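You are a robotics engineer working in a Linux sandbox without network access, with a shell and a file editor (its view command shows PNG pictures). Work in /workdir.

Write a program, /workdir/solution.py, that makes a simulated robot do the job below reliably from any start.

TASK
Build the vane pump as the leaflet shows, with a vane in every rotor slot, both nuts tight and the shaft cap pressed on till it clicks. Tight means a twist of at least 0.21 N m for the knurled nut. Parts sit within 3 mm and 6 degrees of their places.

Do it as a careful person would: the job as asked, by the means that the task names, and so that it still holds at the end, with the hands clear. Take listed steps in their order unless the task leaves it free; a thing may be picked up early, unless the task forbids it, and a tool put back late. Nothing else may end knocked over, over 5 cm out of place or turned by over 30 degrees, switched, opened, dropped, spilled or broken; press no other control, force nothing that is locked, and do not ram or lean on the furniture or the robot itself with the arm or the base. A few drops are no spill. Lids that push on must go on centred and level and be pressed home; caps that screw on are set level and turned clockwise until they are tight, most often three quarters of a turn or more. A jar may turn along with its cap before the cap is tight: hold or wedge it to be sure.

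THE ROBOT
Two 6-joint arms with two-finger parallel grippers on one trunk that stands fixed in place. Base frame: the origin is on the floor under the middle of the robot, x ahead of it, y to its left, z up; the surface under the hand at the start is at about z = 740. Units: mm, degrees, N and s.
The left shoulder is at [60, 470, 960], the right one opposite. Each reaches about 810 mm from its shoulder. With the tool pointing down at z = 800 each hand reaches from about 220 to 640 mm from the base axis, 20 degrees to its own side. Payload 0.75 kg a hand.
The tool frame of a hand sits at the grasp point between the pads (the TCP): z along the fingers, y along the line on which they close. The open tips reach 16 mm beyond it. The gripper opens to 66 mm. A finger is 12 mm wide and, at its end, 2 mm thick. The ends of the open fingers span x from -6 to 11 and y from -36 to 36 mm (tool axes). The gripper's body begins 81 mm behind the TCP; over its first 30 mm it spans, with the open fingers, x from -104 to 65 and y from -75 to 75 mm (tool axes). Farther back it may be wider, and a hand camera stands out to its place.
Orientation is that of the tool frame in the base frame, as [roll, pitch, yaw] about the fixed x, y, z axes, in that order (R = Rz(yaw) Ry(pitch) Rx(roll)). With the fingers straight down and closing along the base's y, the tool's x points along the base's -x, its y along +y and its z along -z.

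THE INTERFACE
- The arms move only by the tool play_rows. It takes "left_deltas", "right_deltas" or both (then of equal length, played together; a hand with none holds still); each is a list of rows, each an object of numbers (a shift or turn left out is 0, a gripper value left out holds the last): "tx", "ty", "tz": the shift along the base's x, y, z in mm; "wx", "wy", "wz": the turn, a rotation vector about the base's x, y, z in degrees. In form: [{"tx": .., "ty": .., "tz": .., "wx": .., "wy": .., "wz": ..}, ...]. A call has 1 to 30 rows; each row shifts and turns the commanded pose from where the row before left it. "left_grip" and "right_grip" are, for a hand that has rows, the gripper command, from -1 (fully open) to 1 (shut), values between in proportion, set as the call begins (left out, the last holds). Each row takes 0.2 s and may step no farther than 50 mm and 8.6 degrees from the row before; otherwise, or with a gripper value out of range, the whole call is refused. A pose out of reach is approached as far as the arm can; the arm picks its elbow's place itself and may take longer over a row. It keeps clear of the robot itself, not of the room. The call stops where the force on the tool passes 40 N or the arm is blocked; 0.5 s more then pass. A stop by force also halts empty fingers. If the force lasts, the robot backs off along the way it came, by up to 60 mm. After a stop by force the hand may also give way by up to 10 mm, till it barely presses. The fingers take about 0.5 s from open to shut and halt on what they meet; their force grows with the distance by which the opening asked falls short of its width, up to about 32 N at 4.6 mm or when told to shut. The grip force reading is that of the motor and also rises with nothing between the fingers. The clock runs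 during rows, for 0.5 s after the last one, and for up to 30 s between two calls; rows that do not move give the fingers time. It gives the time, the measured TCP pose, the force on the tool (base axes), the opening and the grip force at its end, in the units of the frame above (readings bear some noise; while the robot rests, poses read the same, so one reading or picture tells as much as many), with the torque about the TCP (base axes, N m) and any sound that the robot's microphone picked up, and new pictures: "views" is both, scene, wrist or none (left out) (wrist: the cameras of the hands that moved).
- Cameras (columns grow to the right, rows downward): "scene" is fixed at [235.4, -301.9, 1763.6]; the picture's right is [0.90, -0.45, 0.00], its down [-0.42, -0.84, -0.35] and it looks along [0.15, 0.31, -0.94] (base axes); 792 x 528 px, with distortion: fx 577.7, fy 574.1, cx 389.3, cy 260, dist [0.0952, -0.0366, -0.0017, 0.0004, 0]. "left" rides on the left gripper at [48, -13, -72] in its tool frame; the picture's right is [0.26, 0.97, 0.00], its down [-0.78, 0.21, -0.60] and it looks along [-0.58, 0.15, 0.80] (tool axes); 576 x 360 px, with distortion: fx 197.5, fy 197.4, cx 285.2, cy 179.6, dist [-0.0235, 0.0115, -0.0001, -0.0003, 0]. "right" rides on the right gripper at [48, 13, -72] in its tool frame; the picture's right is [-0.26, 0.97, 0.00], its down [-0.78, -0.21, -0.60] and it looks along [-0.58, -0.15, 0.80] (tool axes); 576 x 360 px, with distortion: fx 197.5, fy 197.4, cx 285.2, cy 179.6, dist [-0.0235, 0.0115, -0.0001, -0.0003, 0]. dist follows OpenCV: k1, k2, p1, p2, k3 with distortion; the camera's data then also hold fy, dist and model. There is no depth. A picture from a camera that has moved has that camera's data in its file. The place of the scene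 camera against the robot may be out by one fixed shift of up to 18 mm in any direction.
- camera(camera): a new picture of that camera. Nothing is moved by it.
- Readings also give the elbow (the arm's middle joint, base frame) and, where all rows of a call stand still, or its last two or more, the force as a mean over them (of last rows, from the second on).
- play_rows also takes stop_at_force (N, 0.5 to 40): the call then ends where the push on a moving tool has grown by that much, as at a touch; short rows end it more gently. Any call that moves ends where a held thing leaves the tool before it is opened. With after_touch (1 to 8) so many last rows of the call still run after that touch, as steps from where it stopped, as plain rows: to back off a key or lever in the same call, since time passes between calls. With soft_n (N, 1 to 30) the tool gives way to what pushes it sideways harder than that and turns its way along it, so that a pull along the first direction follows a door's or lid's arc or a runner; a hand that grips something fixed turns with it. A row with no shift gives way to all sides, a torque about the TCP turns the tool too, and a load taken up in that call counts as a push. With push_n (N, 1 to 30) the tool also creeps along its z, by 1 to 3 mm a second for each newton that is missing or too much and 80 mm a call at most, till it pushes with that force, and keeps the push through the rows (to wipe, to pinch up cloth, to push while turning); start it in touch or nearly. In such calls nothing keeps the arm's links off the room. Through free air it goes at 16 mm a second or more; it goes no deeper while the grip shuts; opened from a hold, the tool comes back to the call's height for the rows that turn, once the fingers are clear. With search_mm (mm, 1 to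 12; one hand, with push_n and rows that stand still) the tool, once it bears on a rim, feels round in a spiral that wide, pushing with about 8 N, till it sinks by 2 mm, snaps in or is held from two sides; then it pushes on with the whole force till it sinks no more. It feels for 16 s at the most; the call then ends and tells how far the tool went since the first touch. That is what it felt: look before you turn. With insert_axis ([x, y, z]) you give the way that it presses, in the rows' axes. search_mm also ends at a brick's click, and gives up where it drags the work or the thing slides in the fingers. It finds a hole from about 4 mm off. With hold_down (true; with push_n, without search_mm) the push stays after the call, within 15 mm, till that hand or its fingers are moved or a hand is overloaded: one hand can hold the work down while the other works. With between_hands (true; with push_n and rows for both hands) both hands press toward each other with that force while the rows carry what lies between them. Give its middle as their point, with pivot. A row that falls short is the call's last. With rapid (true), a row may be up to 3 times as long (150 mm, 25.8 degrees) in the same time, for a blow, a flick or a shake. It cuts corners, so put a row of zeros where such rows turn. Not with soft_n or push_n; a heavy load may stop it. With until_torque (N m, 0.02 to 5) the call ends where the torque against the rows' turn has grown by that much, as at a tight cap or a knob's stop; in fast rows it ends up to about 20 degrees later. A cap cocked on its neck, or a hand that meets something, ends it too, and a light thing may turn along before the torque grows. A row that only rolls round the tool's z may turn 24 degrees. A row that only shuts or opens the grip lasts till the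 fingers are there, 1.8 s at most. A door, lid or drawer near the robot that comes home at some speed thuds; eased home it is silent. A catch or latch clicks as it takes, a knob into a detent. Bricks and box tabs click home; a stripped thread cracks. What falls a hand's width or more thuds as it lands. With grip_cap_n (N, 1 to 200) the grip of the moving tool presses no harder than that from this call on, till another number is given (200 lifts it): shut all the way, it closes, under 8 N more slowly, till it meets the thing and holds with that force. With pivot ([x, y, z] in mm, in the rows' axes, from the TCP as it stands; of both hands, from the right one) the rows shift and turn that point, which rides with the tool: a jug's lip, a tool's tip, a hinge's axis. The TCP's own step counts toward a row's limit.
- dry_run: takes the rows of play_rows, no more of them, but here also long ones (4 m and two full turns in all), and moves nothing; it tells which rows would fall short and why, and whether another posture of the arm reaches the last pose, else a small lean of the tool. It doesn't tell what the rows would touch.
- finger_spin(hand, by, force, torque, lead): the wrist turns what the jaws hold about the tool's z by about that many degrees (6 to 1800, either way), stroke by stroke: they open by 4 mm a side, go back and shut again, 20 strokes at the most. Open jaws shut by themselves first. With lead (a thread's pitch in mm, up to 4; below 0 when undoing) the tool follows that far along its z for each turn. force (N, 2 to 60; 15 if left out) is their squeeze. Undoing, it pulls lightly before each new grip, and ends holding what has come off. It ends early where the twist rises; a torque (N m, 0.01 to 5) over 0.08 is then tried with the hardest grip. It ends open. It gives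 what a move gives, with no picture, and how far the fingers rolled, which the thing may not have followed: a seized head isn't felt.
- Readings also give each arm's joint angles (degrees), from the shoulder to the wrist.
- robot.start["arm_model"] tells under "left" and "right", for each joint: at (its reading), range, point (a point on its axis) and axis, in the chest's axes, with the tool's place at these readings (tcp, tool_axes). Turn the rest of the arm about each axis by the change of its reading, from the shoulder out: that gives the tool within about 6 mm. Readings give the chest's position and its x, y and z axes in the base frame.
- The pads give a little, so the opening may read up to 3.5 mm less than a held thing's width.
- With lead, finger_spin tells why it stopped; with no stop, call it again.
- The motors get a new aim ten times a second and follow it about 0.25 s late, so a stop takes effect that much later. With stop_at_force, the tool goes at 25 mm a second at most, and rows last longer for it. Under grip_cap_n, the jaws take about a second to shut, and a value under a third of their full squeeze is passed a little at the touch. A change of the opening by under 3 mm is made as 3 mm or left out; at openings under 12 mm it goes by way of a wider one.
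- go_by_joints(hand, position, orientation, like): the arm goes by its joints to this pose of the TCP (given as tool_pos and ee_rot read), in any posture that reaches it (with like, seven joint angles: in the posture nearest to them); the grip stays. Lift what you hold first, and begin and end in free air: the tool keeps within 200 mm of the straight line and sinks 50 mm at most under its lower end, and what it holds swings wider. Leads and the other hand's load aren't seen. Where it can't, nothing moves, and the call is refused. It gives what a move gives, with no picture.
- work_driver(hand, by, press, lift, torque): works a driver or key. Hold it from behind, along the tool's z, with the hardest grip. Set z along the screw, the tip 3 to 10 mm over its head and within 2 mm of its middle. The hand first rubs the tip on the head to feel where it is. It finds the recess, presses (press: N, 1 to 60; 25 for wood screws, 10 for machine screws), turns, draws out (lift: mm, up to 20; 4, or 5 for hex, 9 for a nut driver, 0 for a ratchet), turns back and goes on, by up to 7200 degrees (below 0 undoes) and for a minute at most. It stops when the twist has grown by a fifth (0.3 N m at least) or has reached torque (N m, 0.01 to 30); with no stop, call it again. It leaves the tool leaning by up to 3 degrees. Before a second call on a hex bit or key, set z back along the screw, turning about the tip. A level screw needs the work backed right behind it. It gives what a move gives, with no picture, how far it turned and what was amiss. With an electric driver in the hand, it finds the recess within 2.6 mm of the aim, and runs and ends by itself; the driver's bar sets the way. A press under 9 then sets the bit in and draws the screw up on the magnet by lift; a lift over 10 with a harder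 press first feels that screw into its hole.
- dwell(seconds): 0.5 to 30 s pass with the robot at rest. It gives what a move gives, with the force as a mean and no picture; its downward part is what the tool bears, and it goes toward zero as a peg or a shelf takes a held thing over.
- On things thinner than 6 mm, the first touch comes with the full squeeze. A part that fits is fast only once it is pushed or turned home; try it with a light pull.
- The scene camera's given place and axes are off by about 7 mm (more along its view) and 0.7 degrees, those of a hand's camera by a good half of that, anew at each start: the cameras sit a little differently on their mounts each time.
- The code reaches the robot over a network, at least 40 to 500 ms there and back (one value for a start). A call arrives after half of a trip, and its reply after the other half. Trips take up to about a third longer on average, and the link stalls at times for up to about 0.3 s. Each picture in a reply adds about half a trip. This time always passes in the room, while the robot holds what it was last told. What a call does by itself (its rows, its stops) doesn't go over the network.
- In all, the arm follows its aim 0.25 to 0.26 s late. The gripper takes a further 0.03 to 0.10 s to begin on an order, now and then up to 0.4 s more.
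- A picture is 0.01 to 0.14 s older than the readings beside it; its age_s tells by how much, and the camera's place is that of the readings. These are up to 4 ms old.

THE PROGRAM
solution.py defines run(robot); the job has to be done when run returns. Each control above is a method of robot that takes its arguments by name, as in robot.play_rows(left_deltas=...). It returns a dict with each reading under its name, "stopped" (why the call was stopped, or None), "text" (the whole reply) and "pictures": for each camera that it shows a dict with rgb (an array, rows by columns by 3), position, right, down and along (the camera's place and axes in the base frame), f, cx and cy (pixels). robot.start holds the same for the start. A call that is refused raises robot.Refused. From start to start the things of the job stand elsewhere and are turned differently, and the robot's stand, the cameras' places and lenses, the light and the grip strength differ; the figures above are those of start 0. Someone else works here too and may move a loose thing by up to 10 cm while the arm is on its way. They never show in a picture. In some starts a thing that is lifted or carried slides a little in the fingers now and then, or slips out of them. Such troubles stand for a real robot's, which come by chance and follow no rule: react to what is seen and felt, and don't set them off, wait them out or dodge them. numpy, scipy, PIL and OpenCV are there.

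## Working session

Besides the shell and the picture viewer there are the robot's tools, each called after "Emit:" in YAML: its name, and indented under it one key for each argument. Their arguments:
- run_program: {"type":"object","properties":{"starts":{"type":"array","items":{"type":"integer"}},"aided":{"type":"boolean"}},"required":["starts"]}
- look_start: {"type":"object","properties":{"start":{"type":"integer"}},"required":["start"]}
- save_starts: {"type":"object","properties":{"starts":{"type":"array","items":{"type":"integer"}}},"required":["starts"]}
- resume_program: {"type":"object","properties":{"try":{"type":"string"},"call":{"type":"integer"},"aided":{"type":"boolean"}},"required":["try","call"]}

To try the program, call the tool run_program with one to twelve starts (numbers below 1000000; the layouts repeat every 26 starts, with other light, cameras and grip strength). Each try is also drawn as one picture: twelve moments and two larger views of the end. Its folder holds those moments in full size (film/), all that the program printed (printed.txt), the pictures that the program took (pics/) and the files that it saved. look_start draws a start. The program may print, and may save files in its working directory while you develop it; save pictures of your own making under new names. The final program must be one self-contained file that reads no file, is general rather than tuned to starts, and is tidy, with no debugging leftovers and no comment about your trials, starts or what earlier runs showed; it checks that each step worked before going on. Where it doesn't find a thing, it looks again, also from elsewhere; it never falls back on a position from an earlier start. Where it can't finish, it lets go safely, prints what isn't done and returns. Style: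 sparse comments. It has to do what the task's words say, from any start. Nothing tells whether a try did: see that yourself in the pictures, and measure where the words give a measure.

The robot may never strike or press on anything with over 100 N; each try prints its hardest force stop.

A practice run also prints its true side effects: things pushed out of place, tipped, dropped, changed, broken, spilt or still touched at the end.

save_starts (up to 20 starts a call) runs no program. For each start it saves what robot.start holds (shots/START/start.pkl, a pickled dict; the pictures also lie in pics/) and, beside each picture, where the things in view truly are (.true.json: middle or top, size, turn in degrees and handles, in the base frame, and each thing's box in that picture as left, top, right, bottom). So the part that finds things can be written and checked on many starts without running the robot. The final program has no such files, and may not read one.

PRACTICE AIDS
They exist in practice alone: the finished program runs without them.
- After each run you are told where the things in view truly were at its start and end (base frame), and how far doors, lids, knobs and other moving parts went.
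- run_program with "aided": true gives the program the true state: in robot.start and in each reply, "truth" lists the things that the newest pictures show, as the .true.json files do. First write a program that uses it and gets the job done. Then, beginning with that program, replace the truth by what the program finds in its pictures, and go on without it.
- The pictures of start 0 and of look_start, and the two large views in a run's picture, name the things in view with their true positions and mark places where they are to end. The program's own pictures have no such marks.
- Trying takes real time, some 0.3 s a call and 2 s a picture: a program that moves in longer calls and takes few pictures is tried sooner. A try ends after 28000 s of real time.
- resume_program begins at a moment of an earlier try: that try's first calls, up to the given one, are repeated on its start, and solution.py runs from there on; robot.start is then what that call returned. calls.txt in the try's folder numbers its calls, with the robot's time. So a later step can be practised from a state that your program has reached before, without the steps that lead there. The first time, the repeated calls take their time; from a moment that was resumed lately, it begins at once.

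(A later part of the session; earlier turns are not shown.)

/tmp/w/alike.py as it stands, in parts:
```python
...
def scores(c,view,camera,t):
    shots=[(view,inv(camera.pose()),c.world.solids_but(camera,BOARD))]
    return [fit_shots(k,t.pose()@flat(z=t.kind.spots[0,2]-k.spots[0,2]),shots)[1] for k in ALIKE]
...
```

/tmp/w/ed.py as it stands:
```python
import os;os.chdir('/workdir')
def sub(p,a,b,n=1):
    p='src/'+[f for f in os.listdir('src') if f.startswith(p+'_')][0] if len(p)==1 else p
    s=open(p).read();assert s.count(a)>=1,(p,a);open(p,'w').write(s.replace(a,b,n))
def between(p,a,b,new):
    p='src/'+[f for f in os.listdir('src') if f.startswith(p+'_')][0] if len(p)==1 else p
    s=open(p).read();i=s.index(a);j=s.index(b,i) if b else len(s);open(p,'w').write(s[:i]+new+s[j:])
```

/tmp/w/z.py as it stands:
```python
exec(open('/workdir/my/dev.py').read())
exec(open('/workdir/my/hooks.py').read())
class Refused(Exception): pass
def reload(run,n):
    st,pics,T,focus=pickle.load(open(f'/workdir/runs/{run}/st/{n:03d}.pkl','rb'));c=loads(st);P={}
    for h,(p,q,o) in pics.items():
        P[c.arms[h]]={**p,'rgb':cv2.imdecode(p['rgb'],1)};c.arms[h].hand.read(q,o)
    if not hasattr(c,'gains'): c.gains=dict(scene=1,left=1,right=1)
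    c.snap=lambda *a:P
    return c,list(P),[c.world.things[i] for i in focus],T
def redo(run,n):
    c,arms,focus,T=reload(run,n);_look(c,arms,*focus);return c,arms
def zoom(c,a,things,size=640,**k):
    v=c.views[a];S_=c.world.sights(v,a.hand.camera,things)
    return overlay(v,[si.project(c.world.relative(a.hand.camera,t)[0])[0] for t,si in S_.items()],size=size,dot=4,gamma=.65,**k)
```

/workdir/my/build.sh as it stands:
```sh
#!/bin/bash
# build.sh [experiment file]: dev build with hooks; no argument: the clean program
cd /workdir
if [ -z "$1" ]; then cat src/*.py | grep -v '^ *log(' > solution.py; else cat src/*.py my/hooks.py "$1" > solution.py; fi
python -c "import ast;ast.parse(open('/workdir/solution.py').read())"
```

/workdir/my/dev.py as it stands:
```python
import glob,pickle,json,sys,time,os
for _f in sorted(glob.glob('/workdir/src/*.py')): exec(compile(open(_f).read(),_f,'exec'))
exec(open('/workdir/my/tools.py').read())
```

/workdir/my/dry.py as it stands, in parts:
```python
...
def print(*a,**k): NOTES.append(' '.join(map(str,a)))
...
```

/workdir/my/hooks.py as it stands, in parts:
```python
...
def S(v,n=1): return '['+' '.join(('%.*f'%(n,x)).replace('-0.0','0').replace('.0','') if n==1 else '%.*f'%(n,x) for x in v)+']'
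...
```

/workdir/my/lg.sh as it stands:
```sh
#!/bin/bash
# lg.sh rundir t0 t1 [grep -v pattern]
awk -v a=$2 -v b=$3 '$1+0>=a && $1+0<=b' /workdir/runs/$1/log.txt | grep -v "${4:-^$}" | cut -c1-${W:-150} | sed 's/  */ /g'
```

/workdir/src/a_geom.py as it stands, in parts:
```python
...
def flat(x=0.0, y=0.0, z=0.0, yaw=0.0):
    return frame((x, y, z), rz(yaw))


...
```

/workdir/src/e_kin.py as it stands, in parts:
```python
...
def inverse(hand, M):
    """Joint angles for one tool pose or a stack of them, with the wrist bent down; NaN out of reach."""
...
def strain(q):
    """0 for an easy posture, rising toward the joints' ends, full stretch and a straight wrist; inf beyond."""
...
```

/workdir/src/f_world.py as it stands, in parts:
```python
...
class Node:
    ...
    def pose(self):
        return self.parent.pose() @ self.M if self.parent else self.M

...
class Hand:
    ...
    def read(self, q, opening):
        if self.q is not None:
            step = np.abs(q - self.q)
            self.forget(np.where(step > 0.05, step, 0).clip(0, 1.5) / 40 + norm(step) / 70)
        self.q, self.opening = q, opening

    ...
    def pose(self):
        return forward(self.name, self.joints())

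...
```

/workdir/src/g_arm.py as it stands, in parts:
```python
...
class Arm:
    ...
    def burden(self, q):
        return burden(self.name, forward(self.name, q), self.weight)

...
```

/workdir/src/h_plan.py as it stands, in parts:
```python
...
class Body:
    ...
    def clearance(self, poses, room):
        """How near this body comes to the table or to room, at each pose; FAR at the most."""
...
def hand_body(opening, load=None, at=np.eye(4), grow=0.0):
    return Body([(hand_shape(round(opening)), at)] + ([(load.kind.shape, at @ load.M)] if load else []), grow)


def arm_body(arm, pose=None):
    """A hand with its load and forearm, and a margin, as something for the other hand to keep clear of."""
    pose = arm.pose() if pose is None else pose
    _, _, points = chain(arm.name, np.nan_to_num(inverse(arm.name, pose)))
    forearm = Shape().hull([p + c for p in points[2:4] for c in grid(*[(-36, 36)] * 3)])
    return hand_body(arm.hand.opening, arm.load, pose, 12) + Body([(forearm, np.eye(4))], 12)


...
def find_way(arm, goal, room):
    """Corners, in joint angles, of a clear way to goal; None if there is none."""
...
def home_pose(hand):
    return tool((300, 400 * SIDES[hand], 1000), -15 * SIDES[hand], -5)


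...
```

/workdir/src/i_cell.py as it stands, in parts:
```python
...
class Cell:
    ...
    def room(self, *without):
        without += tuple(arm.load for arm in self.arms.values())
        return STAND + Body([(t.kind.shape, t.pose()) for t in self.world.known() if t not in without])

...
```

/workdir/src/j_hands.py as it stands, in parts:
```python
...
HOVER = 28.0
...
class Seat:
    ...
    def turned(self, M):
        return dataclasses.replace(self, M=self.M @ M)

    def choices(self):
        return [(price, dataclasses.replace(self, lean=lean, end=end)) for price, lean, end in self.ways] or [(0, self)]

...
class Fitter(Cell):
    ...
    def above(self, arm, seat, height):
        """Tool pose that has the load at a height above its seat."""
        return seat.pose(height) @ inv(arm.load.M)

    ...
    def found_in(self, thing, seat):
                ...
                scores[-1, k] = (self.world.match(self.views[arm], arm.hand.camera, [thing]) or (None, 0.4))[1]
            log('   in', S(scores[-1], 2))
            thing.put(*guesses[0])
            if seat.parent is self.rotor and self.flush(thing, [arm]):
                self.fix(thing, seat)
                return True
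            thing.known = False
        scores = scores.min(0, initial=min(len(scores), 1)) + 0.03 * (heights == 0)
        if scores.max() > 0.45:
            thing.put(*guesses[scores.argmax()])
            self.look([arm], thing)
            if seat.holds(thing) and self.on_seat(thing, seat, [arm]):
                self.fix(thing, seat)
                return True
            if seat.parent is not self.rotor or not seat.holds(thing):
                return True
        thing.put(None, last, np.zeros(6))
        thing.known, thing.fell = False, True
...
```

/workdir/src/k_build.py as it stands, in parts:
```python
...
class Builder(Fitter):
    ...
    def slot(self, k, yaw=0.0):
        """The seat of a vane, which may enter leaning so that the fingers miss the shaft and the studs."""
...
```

```bash
cd /workdir && export OMP_NUM_THREADS=1 && cat > /tmp/w/e4.py <<'E'
exec(open('/tmp/w/ed.py').read())
sub('j','        if scores.max() > 0.45:\n','        if scores.max() > (0.63 if seat.parent is self.rotor else 0.45):\n')
E
python /tmp/w/e4.py; grep -n "PRINT" runs/046_start233/log.txt runs/046_start227/log.txt | cut -c1-150; W=160 my/lg.sh 046_start233 560 625 | head -50; cat my/dry.py | head -60
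```

```text
runs/046_start233/log.txt:369: 600.3 PRINT fitting vane 1: the right hand finds no clear way
runs/046_start233/log.txt:390: 639.0 PRINT FOUND True [321 123 751] t0 TRUE [323 126 751] yaw 60 tilt 0
runs/046_start227/log.txt:1288:2088.6 PRINT pressing the cap on: the cap does not go in
runs/046_start227/log.txt:1291:2097.5 PRINT pressing the cap on: there is nowhere to leave the cap
runs/046_start227/log.txt:1321:2153.1 PRINT FOUND True [255 -14 748] t0 TRUE [248 -12 748] yaw 29 tilt 0
 580.8 mv r 17 [467 -265 844] miss [1.5 0.7 2.1] 0.4 Fz -4
 581.7 look 121 r[-0.2 -0.8 2.4] tray:0.69/237 vane:0.77/16
 584.2 mv r 5 [487 -264 805] miss [-0.5 -0.3 -2.2] 0.6 Fz 4
 585.1 look 122 r[-0.3 -0.5 -0.7] tray:0.59/223 vane:0.58/22
 586.4 mv r 1 [487 -264 802] miss [0.5 -0.4 0.4] 0.4 Fz -3
 587.6 mv r 2 c [487 -264 795] miss [-0.4 -1.2 -2.8] 0.4 Fz 3
 588.5 look 123 r[-0.4 0 0.2] tray:0.59/217 vane:0.64/23
 589.8 mv r 1 c [487 -264 794] miss [0.8 -0.2 -0.5] 0.3 Fz 1
 591.4 grip r 0 -> 3.4 [-0.1 0.5 0.1]
 592.3 look 124 r[-0.1 -0.3 -0.3] vane:0.65/14 held [16.5 -0.2 30] t0.0 inB [210.1 8.2 -43.5 94.3]
 594.6 mv r 6 [488 -264 833] miss [1 0.2 0] 0.4 Fz -5
 595.5 look 125 r[0.3 -0.2 1.2] vane:0.73/25 held [15.8 -0.3 30.6] t1.8 inB [209.7 11.1 -0.8 93.7]
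 600.3 mv l 18 [300 400 1000] miss [1.6 -0.4 0.8] 0.2 Fz 1
 600.3 PRINT fitting vane 1: the right hand finds no clear way
 606.0 mv r 20 [321 122 809] miss [-1.6 -1 -0.1] 0.2 Fz 1
 607.1 mv l 1 [300 400 1000] miss [2 0.9 -2.3] 0.5 Fz -1
 608.0 mv r 1 [321 122 809] miss [-0.5 0 -1] 0.1 Fz 2
 608.9 look 126 r[0 0 0] vane:0.75/26 held [15.7 -0.4 30.8] t0.3 inB [-173.8 -158.6 -28.6 149.9]
 611.1 mv r 7 [321 122 782] miss [-0.2 1.8 1.9] 0.4 Fz 2
 612.4 mv r 2 c [321 122 777] miss [-0.5 -1 -3.2] 0.3 Fz 3
 613.5 mv r 1 c [321 122 772] miss [0 0.8 1.3] 0.1 Fz 4
 614.3 mv r 1 c [321 122 770] miss [0.8 2.3 3] 0.5 Fz 6
 616.5 grip r 16.2 -> 16.3 [0.4 0.4 2.1]
 618.7 mv r 6 [322 126 817] miss [-0.7 0.4 -1.2] 0.3 Fz -5
 619.5 look 127 r[0.4 -0.3 0.4] vane:0.72/31
 624.9 mv r 21 [300 -400 1000] miss [2.4 1.6 4.1] 0.6 Fz 1
# dry.py what seed0 seed1 : plans whole steps on ideal layouts with loose things displaced; the arms simply go where they are told
exec(open('/tmp/w/z.py').read());exec(open('/workdir/my/ideal.py').read())
NOTES=[]
def log(*a):
    if str(a[0]).startswith(('direct','relay')): NOTES.append(a[0])
import builtins
def print(*a,**k): NOTES.append(' '.join(map(str,a)))
def follow(s,path,*a,**o):
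    for q in path:
        if s.burden(q)>STALL+10 and q[1]<s.hand.q[1]-.5: NOTES.append('STALL%.0f'%s.burden(q))
        s.hand.q=s.aim=np.array(q)
    s.hand.opening=max(s.asked,s.hold.width if s.load else 0);return {'stopped':None,'text':''}
Arm.follow=follow;Arm.relax=lambda s:None;Arm.settle=lambda s,*a:None
def grip(s,w,rows=3): s.asked=w;s.hand.opening=w if w else s.width
Arm.grip=grip;Arm.spans=lambda s,w:setattr(s,'width',w) or setattr(s.hand,'opening',w) or True;Arm.width=10
def look(c,arms,*f,**k):
    for t in c.world.things: t.score,t.size=.9,100
Cell.look=look;Cell.identify=lambda *a:True;Fitter.flush=lambda *a:True
def locate(c,t): t.known=True
Cell.locate=locate
exec(os.environ.get('X',''))
def scatter(c,t,rng):
    M=t.M
    for _ in range(200):
        a=rng.uniform(0,6.28);r=rng.uniform(40,100);t.M=flat(M[0,3]+r*np.cos(a),M[1,3]+r*np.sin(a),TABLE,yaw_of(M))
        if t.M[0,3]>270 and t.M[0,3]<680 and Body([(t.kind.shape,np.eye(4))]).clearance(raised(t.M,5)[None],c.room(t))[0]>4: return
    t.M=M
def built(c,upto):
    for name,step,t in c.steps()[:upto]:
        if t.kind is VANE: t.put(c.rotor,dataclasses.replace(c.slot(c.vanes.index(t))).M,IN_PLACE)
        elif step!=c.square_rotor: t.put(c.base,c.seats[t].M if t.kind is not NUT else flat(*c.seats[t].M[:2,3],NUT_SEAT),IN_PLACE)
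def case(seed,k):
    rng=np.random.default_rng(seed);c=ideal(seed%26,Builder);name,step,t=c.steps()[k]
    if not t.known: return None
    for h,a in c.arms.items(): a.hand.q=a.aim=inverse(h,home_pose(h))
    built(c,k)
    if seed>=26:
        if t.parent: t.put(None,t.pose(),IN_PLACE)
        scatter(c,t,rng)
    return c,name,t
if __name__=='__main__':
  for k in map(int,sys.argv[1].split(',')):
    n=0
    for seed in range(int(sys.argv[2]),int(sys.argv[3])):
        r=case(seed,k)
        if not r: continue
        c,name,t=r;NOTES.clear();at=S(t.middle()[:2],0);n+=1
        try:
            arm,seat=c.fetch(t,c.seats[t]);c.travel(arm,c.above(arm,seat,seat.entries[0]+HOVER));bad=any('STALL' in x for x in NOTES)
        except Trouble as e: NOTES.append('TROUBLE '+str(e));bad=True
        if bad: builtins.print(k,seed,at,'B',S(c.base.M[:2,3],0),'; '.join(dict.fromkeys(NOTES))[:200],flush=True)
    builtins.print('step',k,n,'cases',flush=True)
```

```bash
cd /workdir && export OMP_NUM_THREADS=1 && cat > /tmp/w/nw.py <<'E'
exec(open('/tmp/w/z.py').read())
c,arms=redo('046_start233',125);a=arms[0];t=a.load
seat=c.slot(c.slots[t])
c.arms['left'].hand.q=inverse('left',home_pose('left'))
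print(a.hold.width,a.hold.x,S(a.hand.q),S(c.base.pose()[:3,3]))
for pr,way in seat.choices():
  for yaw in (0,180):
    s=way.turned(flat(yaw=yaw));g=c.above(a,s,22+HOVER);q=inverse('right',g)
    if strain(q)<3:
        w=find_way(a,g,c.room()+arm_body(c.arms['left']))
        print('%.1f'%pr,S(way.lean),way.end,yaw,S(q),'strain %.1f'%strain(q),'burden %.0f'%a.burden(q),'clr %.1f'%hand_body(4,t).clearance(g[None],c.room())[0],w is not None)
E
python /tmp/w/nw.py | head -30
```

```text
4.2 4 [28.9 23.5 106.8 -19 28.2 40.8] [477.6 -54.3 802.3]
0.0 [0 0 0] 13 0 [46.2 42.3 59.9 -7.2 56.2 19.3] strain 0.0 burden 711 clr 10.0 True
0.3 [0 0 0] 17.5 0 [46.2 42.3 59.9 -7.2 56.2 19.3] strain 0.0 burden 711 clr 10.0 True
0.3 [0 0 4] 13 0 [45.7 42 60.4 -5.2 55.5 14] strain 0.0 burden 710 clr 10.1 True
0.6 [0 0 4] 17.5 0 [45.7 42 60.4 -5.2 55.5 14] strain 0.0 burden 710 clr 10.1 True
0.3 [0 0 -4] 13 0 [46.7 42.7 59.2 -9.1 57.1 24.5] strain 0.0 burden 712 clr 9.9 True
0.6 [0 0 -4] 17.5 0 [46.7 42.7 59.2 -9.1 57.1 24.5] strain 0.0 burden 712 clr 9.9 True
0.5 [-6.1 3.5 0] 17.5 0 [45.4 49.3 45.4 -4.1 70.2 16.6] strain 0.0 burden 738 clr 9.5 True
0.8 [-6.1 3.5 4] 17.5 0 [45 49 45.9 -2.7 69.7 11.9] strain 0.0 burden 737 clr 9.5 True
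0.8 [-6.1 3.5 -4] 17.5 0 [45.8 49.8 44.6 -5.6 71 21.2] strain 0.0 burden 739 clr 9.4 True
0.7 [3 5.2 0] 17.5 0 [43.8 40.9 62.6 0.3 53 15.2] strain 0.0 burden 705 clr 10.0 True
1.0 [3 5.2 4] 17.5 0 [43.3 40.9 62.8 2.6 52.8 9.6] strain 0.0 burden 705 clr 10.2 True
1.0 [3 5.2 -4] 17.5 0 [44.4 41.1 62.4 -1.9 53.4 20.7] strain 0.0 burden 705 clr 10.0 True
0.9 [-3.1 8.7 0] 17.5 0 [43.1 47.5 49.1 2.4 66.8 14] strain 0.0 burden 732 clr 9.5 True
1.2 [-3.1 8.7 4] 17.5 0 [42.7 47.5 49.1 4 66.8 9.2] strain 0.0 burden 732 clr 9.5 True
1.2 [-3.1 8.7 -4] 17.5 0 [43.6 47.6 48.8 0.8 67.1 18.8] strain 0.0 burden 732 clr 9.4 True
1.1 [-9.1 12.2 0] 17.5 0 [42.5 58.8 26.6 4 84.8 14] strain 0.9 burden 760 clr 9.6 True
1.4 [-9.1 12.2 4] 17.5 0 [42.1 59 26.3 5.2 85 9.7] strain 0.9 burden 761 clr 9.5 True
1.4 [-9.1 12.2 -4] 17.5 0 [42.8 58.9 26.5 2.8 85 18.2] strain 0.9 burden 760 clr 9.4 True
0.7 [-3 -5.2 0] 17.5 0 [48.5 44.1 56.8 -14.1 59.9 22.6] strain 0.0 burden 718 clr 10.0 True
1.0 [-3 -5.2 4] 17.5 0 [48 43.5 57.8 -12.3 58.6 17.6] strain 0.0 burden 716 clr 10.1 True
1.0 [-3 -5.2 -4] 17.5 0 [49 44.8 55.6 -15.7 61.3 27.4] strain 0.0 burden 720 clr 10.0 True
0.9 [-9.1 -1.7 0] 17.5 0 [47.7 51.7 41 -10.3 74.2 18.4] strain 0.1 burden 745 clr 9.5 True
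1.2 [-9.1 -1.7 4] 17.5 0 [47.3 51.1 42.3 -9 73 14] strain 0.1 burden 743 clr 9.5 True
1.2 [-9.1 -1.7 -4] 17.5 0 [48 52.6 39.5 -11.6 75.6 22.8] strain 0.2 burden 747 clr 9.4 True
```

```bash
cd /workdir && sed -n '345,356p;390,400p' runs/046_start233/log.txt | cut -c1-150; sed -i 's/if strain(q)<3:/if yaw==180:/; s/| head -30//' /tmp/w/nw.py; export OMP_NUM_THREADS=1;  python /tmp/w/nw.py | head -12
```

```text
 552.9  mv r 5  [477 -59 876] miss [0.6 -1.4 2.3] 0.5 Fz -5
 553.8 look 120 r[-0.1 0.4 -0.3] l[0 0 -0.1] body:0.70/269 ring:0.68/288
 553.8    seated [0 0.1 0.1 0 -0.1 -0.1] 0.68 TRUE [480 -50 821] yaw -90 tilt 0
 553.8 === checkpoint s05 call 312 cpu 63
 553.8 [[1.6 2.2 2.6 0.3 0.1 1.3]
 [1.6 2.3 2.7 0.4 0.2 1.3]
 [1.6 2.5 2.7 0.5 0.2 1.3]
 [1.6 2.7 2.8 0.6 0.3 1.3]
 [1.6 2.7 2.8 0.6 0.4 1.3]
 [1.6 2.7 2.9 0.6 0.4 1.3]]
 553.8 direct 2.2 detour 1.3
 580.8  mv r 17  [467 -265 844] miss [1.5 0.7 2.1] 0.4 Fz -4
 639.0 PRINT FOUND True [321 123 751] t0 TRUE [323 126 751] yaw 60 tilt 0
 643.3  mv l 1  [363 98 853] miss [1 0 0.7] 0.3 Fz 0
 644.1 look 131 l[0.2 -0.1 0.3] vane:0.93/20
 644.1 direct 1.9 detour 1.6
 654.5  mv l 38  [292 140 817] miss [-0.5 1.5 -3.2] 0.5 Fz 3
 656.2 look 132 l[-1 -1.2 1.3] vane:0.86/28
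 658.7  mv l 5  [319 125 786] miss [0.2 -1.3 0.8] 0.1 Fz 3
 659.6 look 133 l[-0.6 -0.6 1.2] vane:0.84/39
 660.8  mv l 2  [319 124 782] miss [-0.1 -1.3 0] 0.4 Fz 4
 661.7  mv l 1  [320 124 782] miss [0.1 0.3 -0.4] 0.2 Fz 4
 663.0  mv l 2 c [319 124 774] miss [-0.5 1.1 -1] 0.3 Fz 2
4.2 4 [28.9 23.5 106.8 -19 28.2 40.8] [477.6 -54.3 802.3]
0.0 [0 0 0] 13 180 [42.9 nan nan nan nan nan] strain inf burden nan clr 6.0 False
0.3 [0 0 0] 17.5 180 [42.9 nan nan nan nan nan] strain inf burden nan clr 6.0 False
0.3 [0 0 4] 13 180 [43.3 nan nan nan nan nan] strain inf burden nan clr 6.0 False
0.6 [0 0 4] 17.5 180 [43.3 nan nan nan nan nan] strain inf burden nan clr 6.0 False
0.3 [0 0 -4] 13 180 [42.4 nan nan nan nan nan] strain inf burden nan clr 6.0 False
0.6 [0 0 -4] 17.5 180 [42.4 nan nan nan nan nan] strain inf burden nan clr 6.0 False
0.5 [-6.1 3.5 0] 17.5 180 [42.4 nan nan nan nan nan] strain inf burden nan clr 7.9 False
0.8 [-6.1 3.5 4] 17.5 180 [42.9 nan nan nan nan nan] strain inf burden nan clr 7.8 False
0.8 [-6.1 3.5 -4] 17.5 180 [41.9 nan nan nan nan nan] strain inf burden nan clr 7.7 False
0.7 [-12.1 7 0] 17.5 180 [42 nan nan nan nan nan] strain inf burden nan clr 9.6 False
1.0 [-12.1 7 4] 17.5 180 [42.5 nan nan nan nan nan] strain inf burden nan clr 9.6 False
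```

```bash
cd /workdir && export OMP_NUM_THREADS=1 && cat /tmp/w/dry2.py | head -40; (timeout 100 python /tmp/w/dry2.py 6 1 30 34 | cut -c1-200 &  timeout 100 python my/dry.py 2,15 0 3 | cut -c1-200; wait)
```

```text
# dry2.py step rest seed0 seed1: plates in other rests
__name__='x'
exec(open('/workdir/my/dry.py').read())
k,ri=int(sys.argv[1]),int(sys.argv[2]);ok=n=0
def locate(c,t):
    t.known=True
    if abs(t.pose()[2,1])>.8 and getattr(c,'tp',0): t.M=flat(*t.middle()[:2],TABLE,heading(t.pose()[:3,0]))
Cell.locate=locate
_tp=Fitter.topple
def tp(c,t): c.tp=1;NOTES.append('topple');_tp(c,t)
Fitter.topple=tp
for seed in range(int(sys.argv[3]),int(sys.argv[4])):
    r=case(seed,k)
    if not r: continue
    c,name,t=r;NOTES.clear();rng=np.random.default_rng(seed);t.fell=True
    for _ in range(200):
        p=c.base.middle()+(t.middle()-c.base.middle())*rng.uniform(.3,1)+rng.normal(0,40,3)
        M=flat(*p[:2],TABLE,rng.uniform(0,360))@t.kind.rests[ri]
        if 260<p[0]<600 and Body([(t.kind.shape,np.eye(4))]).clearance(raised(M,5)[None],c.room(t))[0]>4: break
    t.M=M;at=S(t.middle()[:2],0);n+=1;t0=time.time()
    try:
        arm,seat=c.fetch(t,c.seats[t]);c.travel(arm,c.above(arm,seat,seat.entries[0]+HOVER));ok+=1
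    except Trouble as e: NOTES.append('TROUBLE '+str(e))
    builtins.print(k,ri,seed,at,'; '.join(dict.fromkeys(NOTES))[:160],'%.0fs'%(time.time()-t0),flush=True)
builtins.print('step',k,'rest',ri,ok,'of',n)
step 2 3 cases
step 15 3 casesTraceback (most recent call last):
  File "/tmp/w/dry2.py", line 22, in <module>
    arm,seat=c.fetch(t,c.seats[t]);c.travel(arm,c.above(arm,seat,seat.entries[0]+HOVER));ok+=1
                       ~~~~~~~^^^
KeyError: <x.Thing object at 0x7fb19f069390>
```

```bash
cd /workdir && export OMP_NUM_THREADS=1 && sed -i 's/arm,seat=c.fetch(t,c.seats\[t\]);c.travel(arm,c.above(arm,seat,seat.entries\[0\]+HOVER));ok+=1/arm,seat=c.fetch(t,c.seats.get(t) or c.slot(seed%6));c.travel(arm,c.above(arm,seat,seat.entries[0]+HOVER));ok+=1/' /tmp/w/dry2.py; (timeout 130 python /tmp/w/dry2.py 6 1 30 33 | cut -c1-200 &  timeout 130 python /tmp/w/dry2.py 6 1 33 36 | cut -c1-200; wait)
```

```text
6 1 33 [461 -166] direct inf detour 5.4 4s
6 1 34 [388 156] direct inf detour 1.4 4s
6 1 35 [389 -38] direct inf detour 5.2 10s
step 6 rest 1 3 of 3
6 1 30 [429 -79] direct inf detour inf; relay 2.4; direct inf detour 2.4 10s
6 1 31 [362 -120] direct inf detour 3.3 6s
6 1 32 [510 -9] direct inf detour inf; relay inf; TROUBLE no hand can take the vane to its place 3s
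step 6 rest 1 2 of 3
```

```bash
cd /workdir && my/build.sh && grep -n "log(\|true_of\|traceback\|[^A-Za-z_]S(\|nm(" solution.py; awk 'length>120' solution.py | wc -l; wc solution.py; head -30 solution.py; cp -r src /tmp/w/src_049; cp solution.py /tmp/w/sol_049.py
```

```text
438:# Colours as middle and spread of log(red / green), log(blue / green) and log(green).
483:    """log(red / green), log(blue / green) and log(green) of each pixel, and which pixels show the green table."""
484:    r, g, b = cv2.split(np.log(cv2.GaussianBlur(np.float32(rgb), (0, 0), 0.7) + 4))
0
  2715  16898 133748 solution.py
"""Builds the vane pump: one hand carries and fits each part while the other watches it."""
import collections
import dataclasses
import functools
import itertools

import cv2
import numpy as np
from scipy.optimize import linear_sum_assignment
from scipy.spatial import ConvexHull
from scipy.spatial.distance import cdist
from scipy.spatial.transform import Rotation

# ---------------------------------------------------------------- geometry (mm, degrees)

TABLE = 740.0
UP = np.array([0.0, 0.0, 1.0])
DEG = np.pi / 180
norm = np.linalg.norm


def rx(a):
    c, s = np.cos(a * DEG), np.sin(a * DEG)
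    return np.array([[1, 0, 0], [0, c, -s], [0, s, c]])


def ry(a):
    c, s = np.cos(a * DEG), np.sin(a * DEG)
    return np.array([[c, 0, s], [0, 1, 0], [-s, 0, c]])
```

Emit:
run_program:
  starts: [1014,1015,1016,1017,1018,1019,1020,1021,1022,1023,1024,1025]
  aided: false

```text
start 1014: the program ran to its end; ended at 1890 s after 985 calls; force stops 0; side effects: none; picture: runs/049_start1014/film.png
truly, at the start (base frame, mm): bronze wear plate middle [473.0, 201.0, 762.0], turned -84.0 degrees; cam ring middle [378.0, 190.0, 756.0], turned 20.0 degrees; steel port plate middle [576.0, 212.0, 762.0], turned -84.0 degrees; pump cover middle [380.0, 310.0, 755.0], turned 52.0 degrees; dowel pin middle [640.0, -207.0, 778.0], turned -101.0 degrees; dowel pin middle [632.0, -246.0, 778.0], turned -101.0 degrees; pump shaft middle [623.0, -295.0, 791.0], turned -101.0 degrees; slotted rotor middle [604.0, -363.0, 777.0], turned -101.0 degrees; pump vane middle [559.0, -191.0, 770.0], turned -11.0 degrees; pump vane middle [553.0, -227.0, 770.0], turned -11.0 degrees; pump vane middle [546.0, -262.0, 770.0], turned -11.0 degrees; pump vane middle [539.0, -297.0, 770.0], turned -11.0 degrees; pump vane middle [532.0, -333.0, 770.0], turned -11.0 degrees; pump vane middle [526.0, -368.0, 770.0], turned -11.0 degrees; knurled nut middle [455.0, -332.0, 751.0], turned -14.0 degrees; knurled nut middle [432.0, -152.0, 751.0], turned -11.0 degrees
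truly, at the end (base frame, mm): bronze wear plate middle [480.0, 0.0, 806.0], turned -90.0 degrees; cam ring middle [480.0, 0.0, 821.0], turned 90.0 degrees; steel port plate middle [480.0, 0.0, 836.0], turned -90.0 degrees; pump cover middle [480.0, 0.0, 849.0], turned 90.0 degrees; pump shaft middle [480.0, 0.0, 827.0], turned -90.0 degrees; knurled nut middle [493.0, -35.0, 865.0], turned -49.0 degrees; knurled nut middle [467.0, 35.0, 865.0], turned 33.0 degrees; shaft cap middle [480.0, 0.0, 872.0], turned -55.0 degrees; ribbed board middle [518.0, 271.0, 749.0], turned -84.0 degrees; pump parts holder middle [584.0, -288.0, 753.0], turned -101.0 degrees
The pump is built.

start 1015: the program ran to its end; ended at 1976 s after 967 calls; force stops 0; side effects: none; picture: runs/049_start1015/film.png
truly, at the start (base frame, mm): bronze wear plate middle [489.0, 333.0, 762.0], turned -80.0 degrees; cam ring middle [608.0, 522.0, 763.0], turned -50.0 degrees; steel port plate middle [591.0, 351.0, 762.0], turned -80.0 degrees; pump cover middle [349.0, 256.0, 749.0], turned 99.0 degrees; dowel pin middle [511.0, -97.0, 778.0], turned -83.0 degrees; dowel pin middle [516.0, -137.0, 778.0], turned -83.0 degrees; pump shaft middle [522.0, -186.0, 791.0], turned -83.0 degrees; slotted rotor middle [524.0, -256.0, 777.0], turned -83.0 degrees; pump vane middle [429.0, -107.0, 770.0], turned 7.0 degrees; pump vane middle [434.0, -142.0, 770.0], turned 7.0 degrees; pump vane middle [438.0, -178.0, 770.0], turned 7.0 degrees; pump vane middle [442.0, -214.0, 770.0], turned 7.0 degrees; pump vane middle [447.0, -250.0, 770.0], turned 7.0 degrees; pump vane middle [451.0, -285.0, 770.0], turned 7.0 degrees; knurled nut middle [377.0, 21.0, 751.0], turned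 -76.0 degrees; knurled nut middle [603.0, 161.0, 751.0], turned 35.0 degrees
truly, at the end (base frame, mm): bronze wear plate middle [480.0, 100.0, 806.0], turned -90.0 degrees; cam ring middle [480.0, 100.0, 821.0], turned -90.0 degrees; steel port plate middle [480.0, 100.0, 836.0], turned -90.0 degrees; pump cover middle [480.0, 100.0, 849.0], turned 90.0 degrees; knurled nut middle [493.0, 65.0, 865.0], turned -47.0 degrees; knurled nut middle [467.0, 135.0, 865.0], turned 74.0 degrees; shaft cap middle [480.0, 100.0, 872.0], turned -98.0 degrees; ribbed board middle [529.0, 406.0, 749.0], turned -80.0 degrees; pump parts holder middle [482.0, -191.0, 753.0], turned -83.0 degrees
fitting the cam ring: the cam ring is not where it was
The pump is built.

start 1016: the program ran to its end; ended at 113 s after 67 calls; force stops 0; side effects: none; picture: runs/049_start1016/film.png
truly, at the start (base frame, mm): bronze wear plate middle [429.0, 317.0, 762.0], turned -81.0 degrees; cam ring middle [564.0, 521.0, 759.0], turned 153.0 degrees; steel port plate middle [532.0, 334.0, 762.0], turned -81.0 degrees; pump cover middle [331.0, 256.0, 749.0], turned -138.0 degrees; dowel pin middle [645.0, -143.0, 778.0], turned -124.0 degrees; dowel pin middle [623.0, -176.0, 778.0], turned -124.0 degrees; pump shaft middle [595.0, -218.0, 791.0], turned -124.0 degrees; slotted rotor middle [551.0, -273.0, 777.0], turned -124.0 degrees; pump vane middle [577.0, -97.0, 770.0], turned -34.0 degrees; pump vane middle [557.0, -127.0, 770.0], turned -34.0 degrees; pump vane middle [537.0, -157.0, 770.0], turned -34.0 degrees; pump vane middle [517.0, -187.0, 770.0], turned -34.0 degrees; pump vane middle [497.0, -217.0, 770.0], turned -34.0 degrees; pump vane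 middle [477.0, -247.0, 770.0], turned -34.0 degrees; knurled nut middle [309.0, 3.0, 751.0], turned 109.0 degrees; knurled nut middle [273.0, 69.0, 751.0], turned 62.0 degrees
truly, at the end (base frame, mm): bronze wear plate middle [429.0, 317.0, 762.0], turned -81.0 degrees; cam ring middle [564.0, 521.0, 759.0], turned 153.0 degrees; steel port plate middle [532.0, 334.0, 762.0], turned -81.0 degrees; pump cover middle [331.0, 256.0, 749.0], turned -138.0 degrees; dowel pin middle [645.0, -143.0, 778.0], turned -124.0 degrees; dowel pin middle [623.0, -176.0, 778.0], turned -124.0 degrees; pump shaft middle [595.0, -218.0, 791.0], turned -124.0 degrees; slotted rotor middle [551.0, -273.0, 777.0], turned -124.0 degrees; pump vane middle [577.0, -97.0, 770.0], turned -34.0 degrees; pump vane middle [557.0, -127.0, 770.0], turned -34.0 degrees; pump vane middle [537.0, -157.0, 770.0], turned -34.0 degrees; pump vane middle [517.0, -187.0, 770.0], turned -34.0 degrees; pump vane middle [497.0, -217.0, 770.0], turned -34.0 degrees; pump vane middle [477.0, -247.0, 770.0], turned -34.0 degrees; knurled nut middle [309.0, 3.0, 751.0], turned 109.0 degrees; shaft cap middle [355.0, 161.0, 748.0], turned -154.0 degrees
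the tray is nowhere to be seen
Not done: fitting dowel pin 1, fitting dowel pin 2, fitting the bronze plate, fitting the shaft, fitting the rotor, fitting the cam ring, fitting vane 1, fitting vane 2, fitting vane 3, fitting vane 4, fitting vane 5, fitting vane 6, squaring the rotor, fitting the steel plate, fitting the cover, tightening nut 1, tightening nut 2, pressing the cap on

start 1017: the program ran to its end; ended at 1972 s after 1042 calls; force stops 0; side effects: none; picture: runs/049_start1017/film.png
truly, at the start (base frame, mm): bronze wear plate middle [495.0, 237.0, 762.0], turned -94.0 degrees; cam ring middle [436.0, 387.0, 761.0], turned -76.0 degrees; steel port plate middle [599.0, 229.0, 762.0], turned -94.0 degrees; pump cover middle [563.0, 72.0, 757.0], turned 54.0 degrees; dowel pin middle [547.0, -201.0, 778.0], turned -128.0 degrees; dowel pin middle [523.0, -232.0, 778.0], turned -128.0 degrees; pump shaft middle [492.0, -272.0, 791.0], turned -128.0 degrees; slotted rotor middle [445.0, -324.0, 777.0], turned -128.0 degrees; pump vane middle [482.0, -151.0, 770.0], turned -38.0 degrees; pump vane middle [460.0, -179.0, 770.0], turned -38.0 degrees; pump vane middle [438.0, -208.0, 770.0], turned -38.0 degrees; pump vane middle [416.0, -236.0, 770.0], turned -38.0 degrees; pump vane middle [394.0, -265.0, 770.0], turned -38.0 degrees; pump vane middle [372.0, -293.0, 770.0], turned -38.0 degrees; knurled nut middle [585.0, -78.0, 751.0], turned 11.0 degrees; knurled nut middle [653.0, -276.0, 751.0], turned 43.0 degrees
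truly, at the end (base frame, mm): bronze wear plate middle [480.0, 0.0, 806.0], turned -90.0 degrees; cam ring middle [480.0, 0.0, 821.0], turned 90.0 degrees; steel port plate middle [480.0, 0.0, 836.0], turned -90.0 degrees; pump cover middle [480.0, 0.0, 849.0], turned 90.0 degrees; knurled nut middle [467.0, 35.0, 865.0], turned 6.0 degrees; knurled nut middle [493.0, -35.0, 865.0], turned 68.0 degrees; shaft cap middle [480.0, 0.0, 872.0], turned 66.0 degrees; pump parts holder middle [460.0, -247.0, 753.0], turned -128.0 degrees; ribbed board middle [552.0, 298.0, 749.0], turned -94.0 degrees
The pump is built.

start 1018: the program ran to its end; ended at 2088 s after 1095 calls; force stops 0; side effects: none; picture: runs/049_start1018/film.png
truly, at the start (base frame, mm): bronze wear plate middle [516.0, 200.0, 762.0], turned -97.0 degrees; cam ring middle [407.0, 115.0, 751.0], turned 24.0 degrees; steel port plate middle [620.0, 188.0, 762.0], turned -97.0 degrees; pump cover middle [658.0, 385.0, 758.0], turned -159.0 degrees; dowel pin middle [604.0, -185.0, 778.0], turned -89.0 degrees; dowel pin middle [605.0, -225.0, 778.0], turned -89.0 degrees; pump shaft middle [605.0, -275.0, 791.0], turned -89.0 degrees; slotted rotor middle [600.0, -345.0, 777.0], turned -89.0 degrees; pump vane middle [522.0, -186.0, 770.0], turned 1.0 degrees; pump vane middle [523.0, -222.0, 770.0], turned 1.0 degrees; pump vane middle [523.0, -258.0, 770.0], turned 1.0 degrees; pump vane middle [524.0, -294.0, 770.0], turned 1.0 degrees; pump vane middle [524.0, -330.0, 770.0], turned 1.0 degrees; pump vane middle [525.0, -366.0, 770.0], turned 1.0 degrees; knurled nut middle [385.0, -79.0, 751.0], turned -137.0 degrees; knurled nut middle [509.0, 69.0, 751.0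], turned 136.0 degrees
truly, at the end (base frame, mm): bronze wear plate middle [530.0, -50.0, 806.0], turned -90.0 degrees; cam ring middle [530.0, -50.0, 821.0], turned -90.0 degrees; steel port plate middle [530.0, -50.0, 836.0], turned -90.0 degrees; pump cover middle [530.0, -50.0, 849.0], turned 90.0 degrees; pump shaft middle [530.0, -50.0, 827.0], turned -90.0 degrees; knurled nut middle [543.0, -85.0, 865.0], turned -163.0 degrees; knurled nut middle [517.0, -15.0, 865.0], turned 101.0 degrees; shaft cap middle [530.0, -50.0, 872.0], turned -36.0 degrees; pump parts holder middle [565.0, -276.0, 753.0], turned -89.0 degrees; ribbed board middle [576.0, 259.0, 749.0], turned -97.0 degrees
The pump is built.

start 1019: the program ran to its end; ended at 2041 s after 1178 calls; force stops 0; side effects: none; picture: runs/049_start1019/film.png
truly, at the start (base frame, mm): bronze wear plate middle [421.0, 325.0, 762.0], turned -95.0 degrees; cam ring middle [397.0, 488.0, 763.0], turned 173.0 degrees; steel port plate middle [524.0, 316.0, 762.0], turned -95.0 degrees; pump cover middle [574.0, 121.0, 756.0], turned -69.0 degrees; dowel pin middle [506.0, -119.0, 778.0], turned -97.0 degrees; dowel pin middle [502.0, -159.0, 778.0], turned -97.0 degrees; pump shaft middle [496.0, -208.0, 791.0], turned -97.0 degrees; slotted rotor middle [481.0, -277.0, 777.0], turned -97.0 degrees; pump vane middle [425.0, -109.0, 770.0], turned -7.0 degrees; pump vane middle [421.0, -145.0, 770.0], turned -7.0 degrees; pump vane middle [416.0, -181.0, 770.0], turned -7.0 degrees; pump vane middle [412.0, -217.0, 770.0], turned -7.0 degrees; pump vane middle [408.0, -252.0, 770.0], turned -7.0 degrees; pump vane middle [404.0, -288.0, 770.0], turned -7.0 degrees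; knurled nut middle [487.0, 204.0, 752.0], turned -169.0 degrees; knurled nut middle [348.0, 55.0, 751.0], turned -9.0 degrees
truly, at the end (base frame, mm): bronze wear plate middle [480.0, 100.0, 806.0], turned -90.0 degrees; cam ring middle [480.0, 100.0, 821.0], turned -90.0 degrees; steel port plate middle [480.0, 100.0, 836.0], turned -90.0 degrees; pump cover middle [293.0, -109.0, 749.0], turned -78.0 degrees; dowel pin middle [566.0, 12.0, 743.0], turned -54.0 degrees; pump shaft middle [480.0, 99.0, 827.0], turned -30.0 degrees; knurled nut middle [487.0, 204.0, 752.0], turned -169.0 degrees; knurled nut middle [348.0, 55.0, 751.0], turned -9.0 degrees; shaft cap middle [512.0, -17.0, 748.0], turned -69.0 degrees; ribbed board middle [478.0, 385.0, 749.0], turned -95.0 degrees; pump parts holder middle [456.0, -204.0, 753.0], turned -97.0 degrees
fitting the steel plate: the steel plate does not go in
fitting the steel plate: there is nowhere to leave the steel plate
fitting the cover: no hand can take the cover to its place
fitting the cover: the cover has slipped from the fingers
fitting the cover: no hand can take the cover to its place
fitting the cover: no hand can lay the cover flat
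fitting the cover: the cover does not go in
fitting the cover: there is nowhere to leave the cover
fitting the cover: given up
Not done: fitting the cover, tightening nut 1, tightening nut 2, pressing the cap on

start 1020: the program ran to its end; ended at 1969 s after 1093 calls; force stops 0; side effects: none; picture: runs/049_start1020/film.png
truly, at the start (base frame, mm): bronze wear plate middle [434.0, 257.0, 762.0], turned -89.0 degrees; cam ring middle [335.0, 277.0, 751.0], turned -174.0 degrees; steel port plate middle [538.0, 259.0, 762.0], turned -89.0 degrees; pump cover middle [467.0, 384.0, 767.0], turned 93.0 degrees; dowel pin middle [577.0, -90.0, 778.0], turned -69.0 degrees; dowel pin middle [591.0, -127.0, 778.0], turned -69.0 degrees; pump shaft middle [608.0, -174.0, 791.0], turned -69.0 degrees; slotted rotor middle [627.0, -242.0, 777.0], turned -69.0 degrees; pump vane middle [500.0, -119.0, 770.0], turned 21.0 degrees; pump vane middle [513.0, -152.0, 770.0], turned 21.0 degrees; pump vane middle [525.0, -186.0, 770.0], turned 21.0 degrees; pump vane middle [538.0, -220.0, 770.0], turned 21.0 degrees; pump vane middle [551.0, -254.0, 770.0], turned 21.0 degrees; pump vane middle [563.0, -287.0, 770.0], turned 21.0 degrees; knurled nut middle [275.0, 64.0, 751.0], turned -112.0 degrees; knurled nut middle [622.0, 144.0, 751.0], turned 136.0 degrees
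truly, at the end (base frame, mm): bronze wear plate middle [480.0, 100.0, 806.0], turned -90.0 degrees; cam ring middle [480.0, 100.0, 821.0], turned 90.0 degrees; steel port plate middle [480.0, 100.0, 836.0], turned -90.0 degrees; pump cover middle [480.0, 100.0, 849.0], turned 90.0 degrees; knurled nut middle [493.0, 65.0, 865.0], turned -91.0 degrees; knurled nut middle [467.0, 135.0, 865.0], turned 170.0 degrees; shaft cap middle [481.0, 100.0, 873.0], turned 4.0 degrees; ribbed board middle [485.0, 323.0, 749.0], turned -89.0 degrees; pump parts holder middle [571.0, -188.0, 753.0], turned -69.0 degrees
fitting vane 3: the fingers missed the vane
The pump is built.

start 1021: the program ran to its end; ended at 1921 s after 922 calls; force stops 0; side effects: none; picture: runs/049_start1021/film.png
truly, at the start (base frame, mm): bronze wear plate middle [511.0, 165.0, 762.0], turned -66.0 degrees; cam ring middle [397.0, 318.0, 760.0], turned -135.0 degrees; steel port plate middle [606.0, 208.0, 762.0], turned -66.0 degrees; pump cover middle [334.0, 138.0, 749.0], turned 91.0 degrees; dowel pin middle [635.0, -181.0, 778.0], turned -102.0 degrees; dowel pin middle [627.0, -220.0, 778.0], turned -102.0 degrees; pump shaft middle [617.0, -269.0, 791.0], turned -102.0 degrees; slotted rotor middle [597.0, -337.0, 777.0], turned -102.0 degrees; pump vane middle [555.0, -165.0, 770.0], turned -12.0 degrees; pump vane middle [548.0, -200.0, 770.0], turned -12.0 degrees; pump vane middle [540.0, -235.0, 770.0], turned -12.0 degrees; pump vane middle [533.0, -271.0, 770.0], turned -12.0 degrees; pump vane middle [526.0, -306.0, 770.0], turned -12.0 degrees; pump vane middle [519.0, -341.0, 770.0], turned -12.0 degrees; knurled nut middle [306.0, -218.0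, 751.0], turned 46.0 degrees; knurled nut middle [298.0, -382.0, 751.0], turned 74.0 degrees
truly, at the end (base frame, mm): bronze wear plate middle [480.0, -50.0, 806.0], turned -90.0 degrees; cam ring middle [480.0, -50.0, 821.0], turned -90.0 degrees; steel port plate middle [480.0, -50.0, 836.0], turned -90.0 degrees; pump cover middle [480.0, -50.0, 849.0], turned 90.0 degrees; pump shaft middle [480.0, -50.0, 827.0], turned -89.0 degrees; knurled nut middle [467.0, -15.0, 865.0], turned 91.0 degrees; knurled nut middle [493.0, -85.0, 865.0], turned -155.0 degrees; shaft cap middle [480.0, -50.0, 872.0], turned 87.0 degrees; ribbed board middle [532.0, 246.0, 749.0], turned -66.0 degrees; pump parts holder middle [578.0, -261.0, 753.0], turned -102.0 degrees
The pump is built.

start 1022: the program ran to its end; ended at 1857 s after 909 calls; force stops 0; side effects: none; picture: runs/049_start1022/film.png
truly, at the start (base frame, mm): bronze wear plate middle [418.0, 315.0, 762.0], turned -81.0 degrees; cam ring middle [335.0, 176.0, 751.0], turned 121.0 degrees; steel port plate middle [520.0, 330.0, 762.0], turned -81.0 degrees; pump cover middle [670.0, 381.0, 749.0], turned 45.0 degrees; dowel pin middle [512.0, -33.0, 778.0], turned -94.0 degrees; dowel pin middle [509.0, -73.0, 778.0], turned -94.0 degrees; pump shaft middle [505.0, -123.0, 791.0], turned -94.0 degrees; slotted rotor middle [494.0, -192.0, 777.0], turned -94.0 degrees; pump vane middle [430.0, -27.0, 770.0], turned -4.0 degrees; pump vane middle [427.0, -63.0, 770.0], turned -4.0 degrees; pump vane middle [425.0, -99.0, 770.0], turned -4.0 degrees; pump vane middle [422.0, -135.0, 770.0], turned -4.0 degrees; pump vane middle [420.0, -171.0, 770.0], turned -4.0 degrees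; pump vane middle [417.0, -207.0, 770.0], turned -4.0 degrees; knurled nut middle [299.0, -265.0, 751.0], turned -102.0 degrees; knurled nut middle [485.0, -283.0, 751.0], turned 47.0 degrees
truly, at the end (base frame, mm): bronze wear plate middle [480.0, 100.0, 806.0], turned -90.0 degrees; cam ring middle [480.0, 100.0, 821.0], turned 90.0 degrees; steel port plate middle [480.0, 100.0, 836.0], turned -90.0 degrees; pump cover middle [480.0, 100.0, 849.0], turned -90.0 degrees; knurled nut middle [467.0, 135.0, 865.0], turned 154.0 degrees; knurled nut middle [493.0, 65.0, 865.0], turned 101.0 degrees; shaft cap middle [480.0, 100.0, 872.0], turned -130.0 degrees; ribbed board middle [459.0, 387.0, 749.0], turned -81.0 degrees; pump parts holder middle [465.0, -119.0, 753.0], turned -94.0 degrees
The pump is built.

start 1023: the program ran to its end; ended at 2099 s after 946 calls; force stops 0; side effects: none; picture: runs/049_start1023/film.png
truly, at the start (base frame, mm): bronze wear plate middle [382.0, 227.0, 762.0], turned -95.0 degrees; cam ring middle [385.0, 395.0, 767.0], turned -26.0 degrees; steel port plate middle [486.0, 218.0, 762.0], turned -95.0 degrees; pump cover middle [580.0, 389.0, 755.0], turned -107.0 degrees; dowel pin middle [492.0, -157.0, 778.0], turned -75.0 degrees; dowel pin middle [502.0, -196.0, 778.0], turned -75.0 degrees; pump shaft middle [516.0, -244.0, 791.0], turned -75.0 degrees; slotted rotor middle [529.0, -313.0, 777.0], turned -75.0 degrees; pump vane middle [413.0, -179.0, 770.0], turned 15.0 degrees; pump vane middle [422.0, -214.0, 770.0], turned 15.0 degrees; pump vane middle [432.0, -248.0, 770.0], turned 15.0 degrees; pump vane middle [441.0, -283.0, 770.0], turned 15.0 degrees; pump vane middle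 [451.0, -318.0, 770.0], turned 15.0 degrees; pump vane middle [461.0, -352.0, 770.0], turned 15.0 degrees; knurled nut middle [423.0, 117.0, 751.0], turned 20.0 degrees; knurled nut middle [691.0, -208.0, 751.0], turned -178.0 degrees
truly, at the end (base frame, mm): bronze wear plate middle [480.0, 0.0, 806.0], turned -90.0 degrees; cam ring middle [480.0, 0.0, 821.0], turned -90.0 degrees; steel port plate middle [480.0, 0.0, 836.0], turned -91.0 degrees; pump cover middle [480.0, 0.0, 849.0], turned 90.0 degrees; pump shaft middle [480.0, 0.0, 827.0], turned -28.0 degrees; knurled nut middle [467.0, 35.0, 865.0], turned 30.0 degrees; knurled nut middle [493.0, -35.0, 865.0], turned -139.0 degrees; shaft cap middle [480.0, 0.0, 872.0], turned -140.0 degrees; ribbed board middle [440.0, 287.0, 749.0], turned -95.0 degrees; pump parts holder middle [477.0, -254.0, 753.0], turned -75.0 degrees
The pump is built.

start 1024: the program ran to its end; ended at 1867 s after 879 calls; force stops 0; side effects: none; picture: runs/049_start1024/film.png
truly, at the start (base frame, mm): bronze wear plate middle [486.0, 145.0, 762.0], turned -72.0 degrees; cam ring middle [356.0, 298.0, 756.0], turned -96.0 degrees; steel port plate middle [585.0, 177.0, 762.0], turned -72.0 degrees; pump cover middle [488.0, 307.0, 767.0], turned -138.0 degrees; dowel pin middle [572.0, -292.0, 778.0], turned -71.0 degrees; pump shaft middle [588.0, -339.0, 791.0], turned -71.0 degrees; slotted rotor middle [605.0, -408.0, 777.0], turned -71.0 degrees; pump vane middle [481.0, -281.0, 770.0], turned 19.0 degrees; pump vane middle [493.0, -315.0, 770.0], turned 19.0 degrees; pump vane middle [504.0, -349.0, 770.0], turned 19.0 degrees; pump vane middle [516.0, -383.0, 770.0], turned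 19.0 degrees; pump vane middle [528.0, -417.0, 770.0], turned 19.0 degrees; pump vane middle [539.0, -451.0, 770.0], turned 19.0 degrees; knurled nut middle [354.0, -69.0, 751.0], turned 175.0 degrees; knurled nut middle [340.0, -330.0, 751.0], turned -8.0 degrees; shaft cap middle [364.0, -204.0, 748.0], turned 169.0 degrees
truly, at the end (base frame, mm): bronze wear plate middle [480.0, -100.0, 806.0], turned -90.0 degrees; cam ring middle [480.0, -100.0, 821.0], turned 90.0 degrees; steel port plate middle [480.0, -100.0, 836.0], turned -90.0 degrees; pump cover middle [480.0, -100.0, 849.0], turned 90.0 degrees; knurled nut middle [467.0, -65.0, 865.0], turned -148.0 degrees; knurled nut middle [493.0, -135.0, 865.0], turned -22.0 degrees; shaft cap middle [480.0, -100.0, 873.0], turned 148.0 degrees; pump parts holder middle [550.0, -352.0, 753.0], turned -71.0 degrees; ribbed board middle [516.0, 223.0, 749.0], turned -72.0 degrees
The pump is built.

start 1025: the program ran to its end; ended at 2107 s after 938 calls; force stops 0; side effects: none; picture: runs/049_start1025/film.png
truly, at the start (base frame, mm): bronze wear plate middle [456.0, 337.0, 762.0], turned -88.0 degrees; cam ring middle [332.0, 258.0, 751.0], turned 8.0 degrees; steel port plate middle [560.0, 340.0, 762.0], turned -88.0 degrees; pump cover middle [618.0, 164.0, 749.0], turned 155.0 degrees; dowel pin middle [510.0, -50.0, 778.0], turned -75.0 degrees; dowel pin middle [521.0, -88.0, 778.0], turned -75.0 degrees; pump shaft middle [534.0, -137.0, 791.0], turned -75.0 degrees; slotted rotor middle [547.0, -206.0, 777.0], turned -75.0 degrees; pump vane middle [431.0, -72.0, 770.0], turned 15.0 degrees; pump vane middle [441.0, -106.0, 770.0], turned 15.0 degrees; pump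 vane middle [450.0, -141.0, 770.0], turned 15.0 degrees; pump vane middle [460.0, -176.0, 770.0], turned 15.0 degrees; pump vane middle [469.0, -210.0, 770.0], turned 15.0 degrees; pump vane middle [479.0, -245.0, 770.0], turned 15.0 degrees; knurled nut middle [246.0, 35.0, 751.0], turned 113.0 degrees; knurled nut middle [378.0, 93.0, 751.0], turned -81.0 degrees
truly, at the end (base frame, mm): bronze wear plate middle [480.0, 100.0, 806.0], turned -90.0 degrees; cam ring middle [480.0, 100.0, 821.0], turned -90.0 degrees; steel port plate middle [480.0, 100.0, 836.0], turned -91.0 degrees; pump cover middle [480.0, 100.0, 849.0], turned 89.0 degrees; pump shaft middle [480.0, 100.0, 827.0], turned -90.0 degrees; knurled nut middle [493.0, 65.0, 865.0], turned -161.0 degrees; knurled nut middle [467.0, 135.0, 865.0], turned -24.0 degrees; shaft cap middle [480.0, 100.0, 873.0], turned -18.0 degrees; ribbed board middle [506.0, 404.0, 749.0], turned -88.0 degrees; pump parts holder middle [495.0, -147.0, 753.0], turned -75.0 degrees
The pump is built.
```

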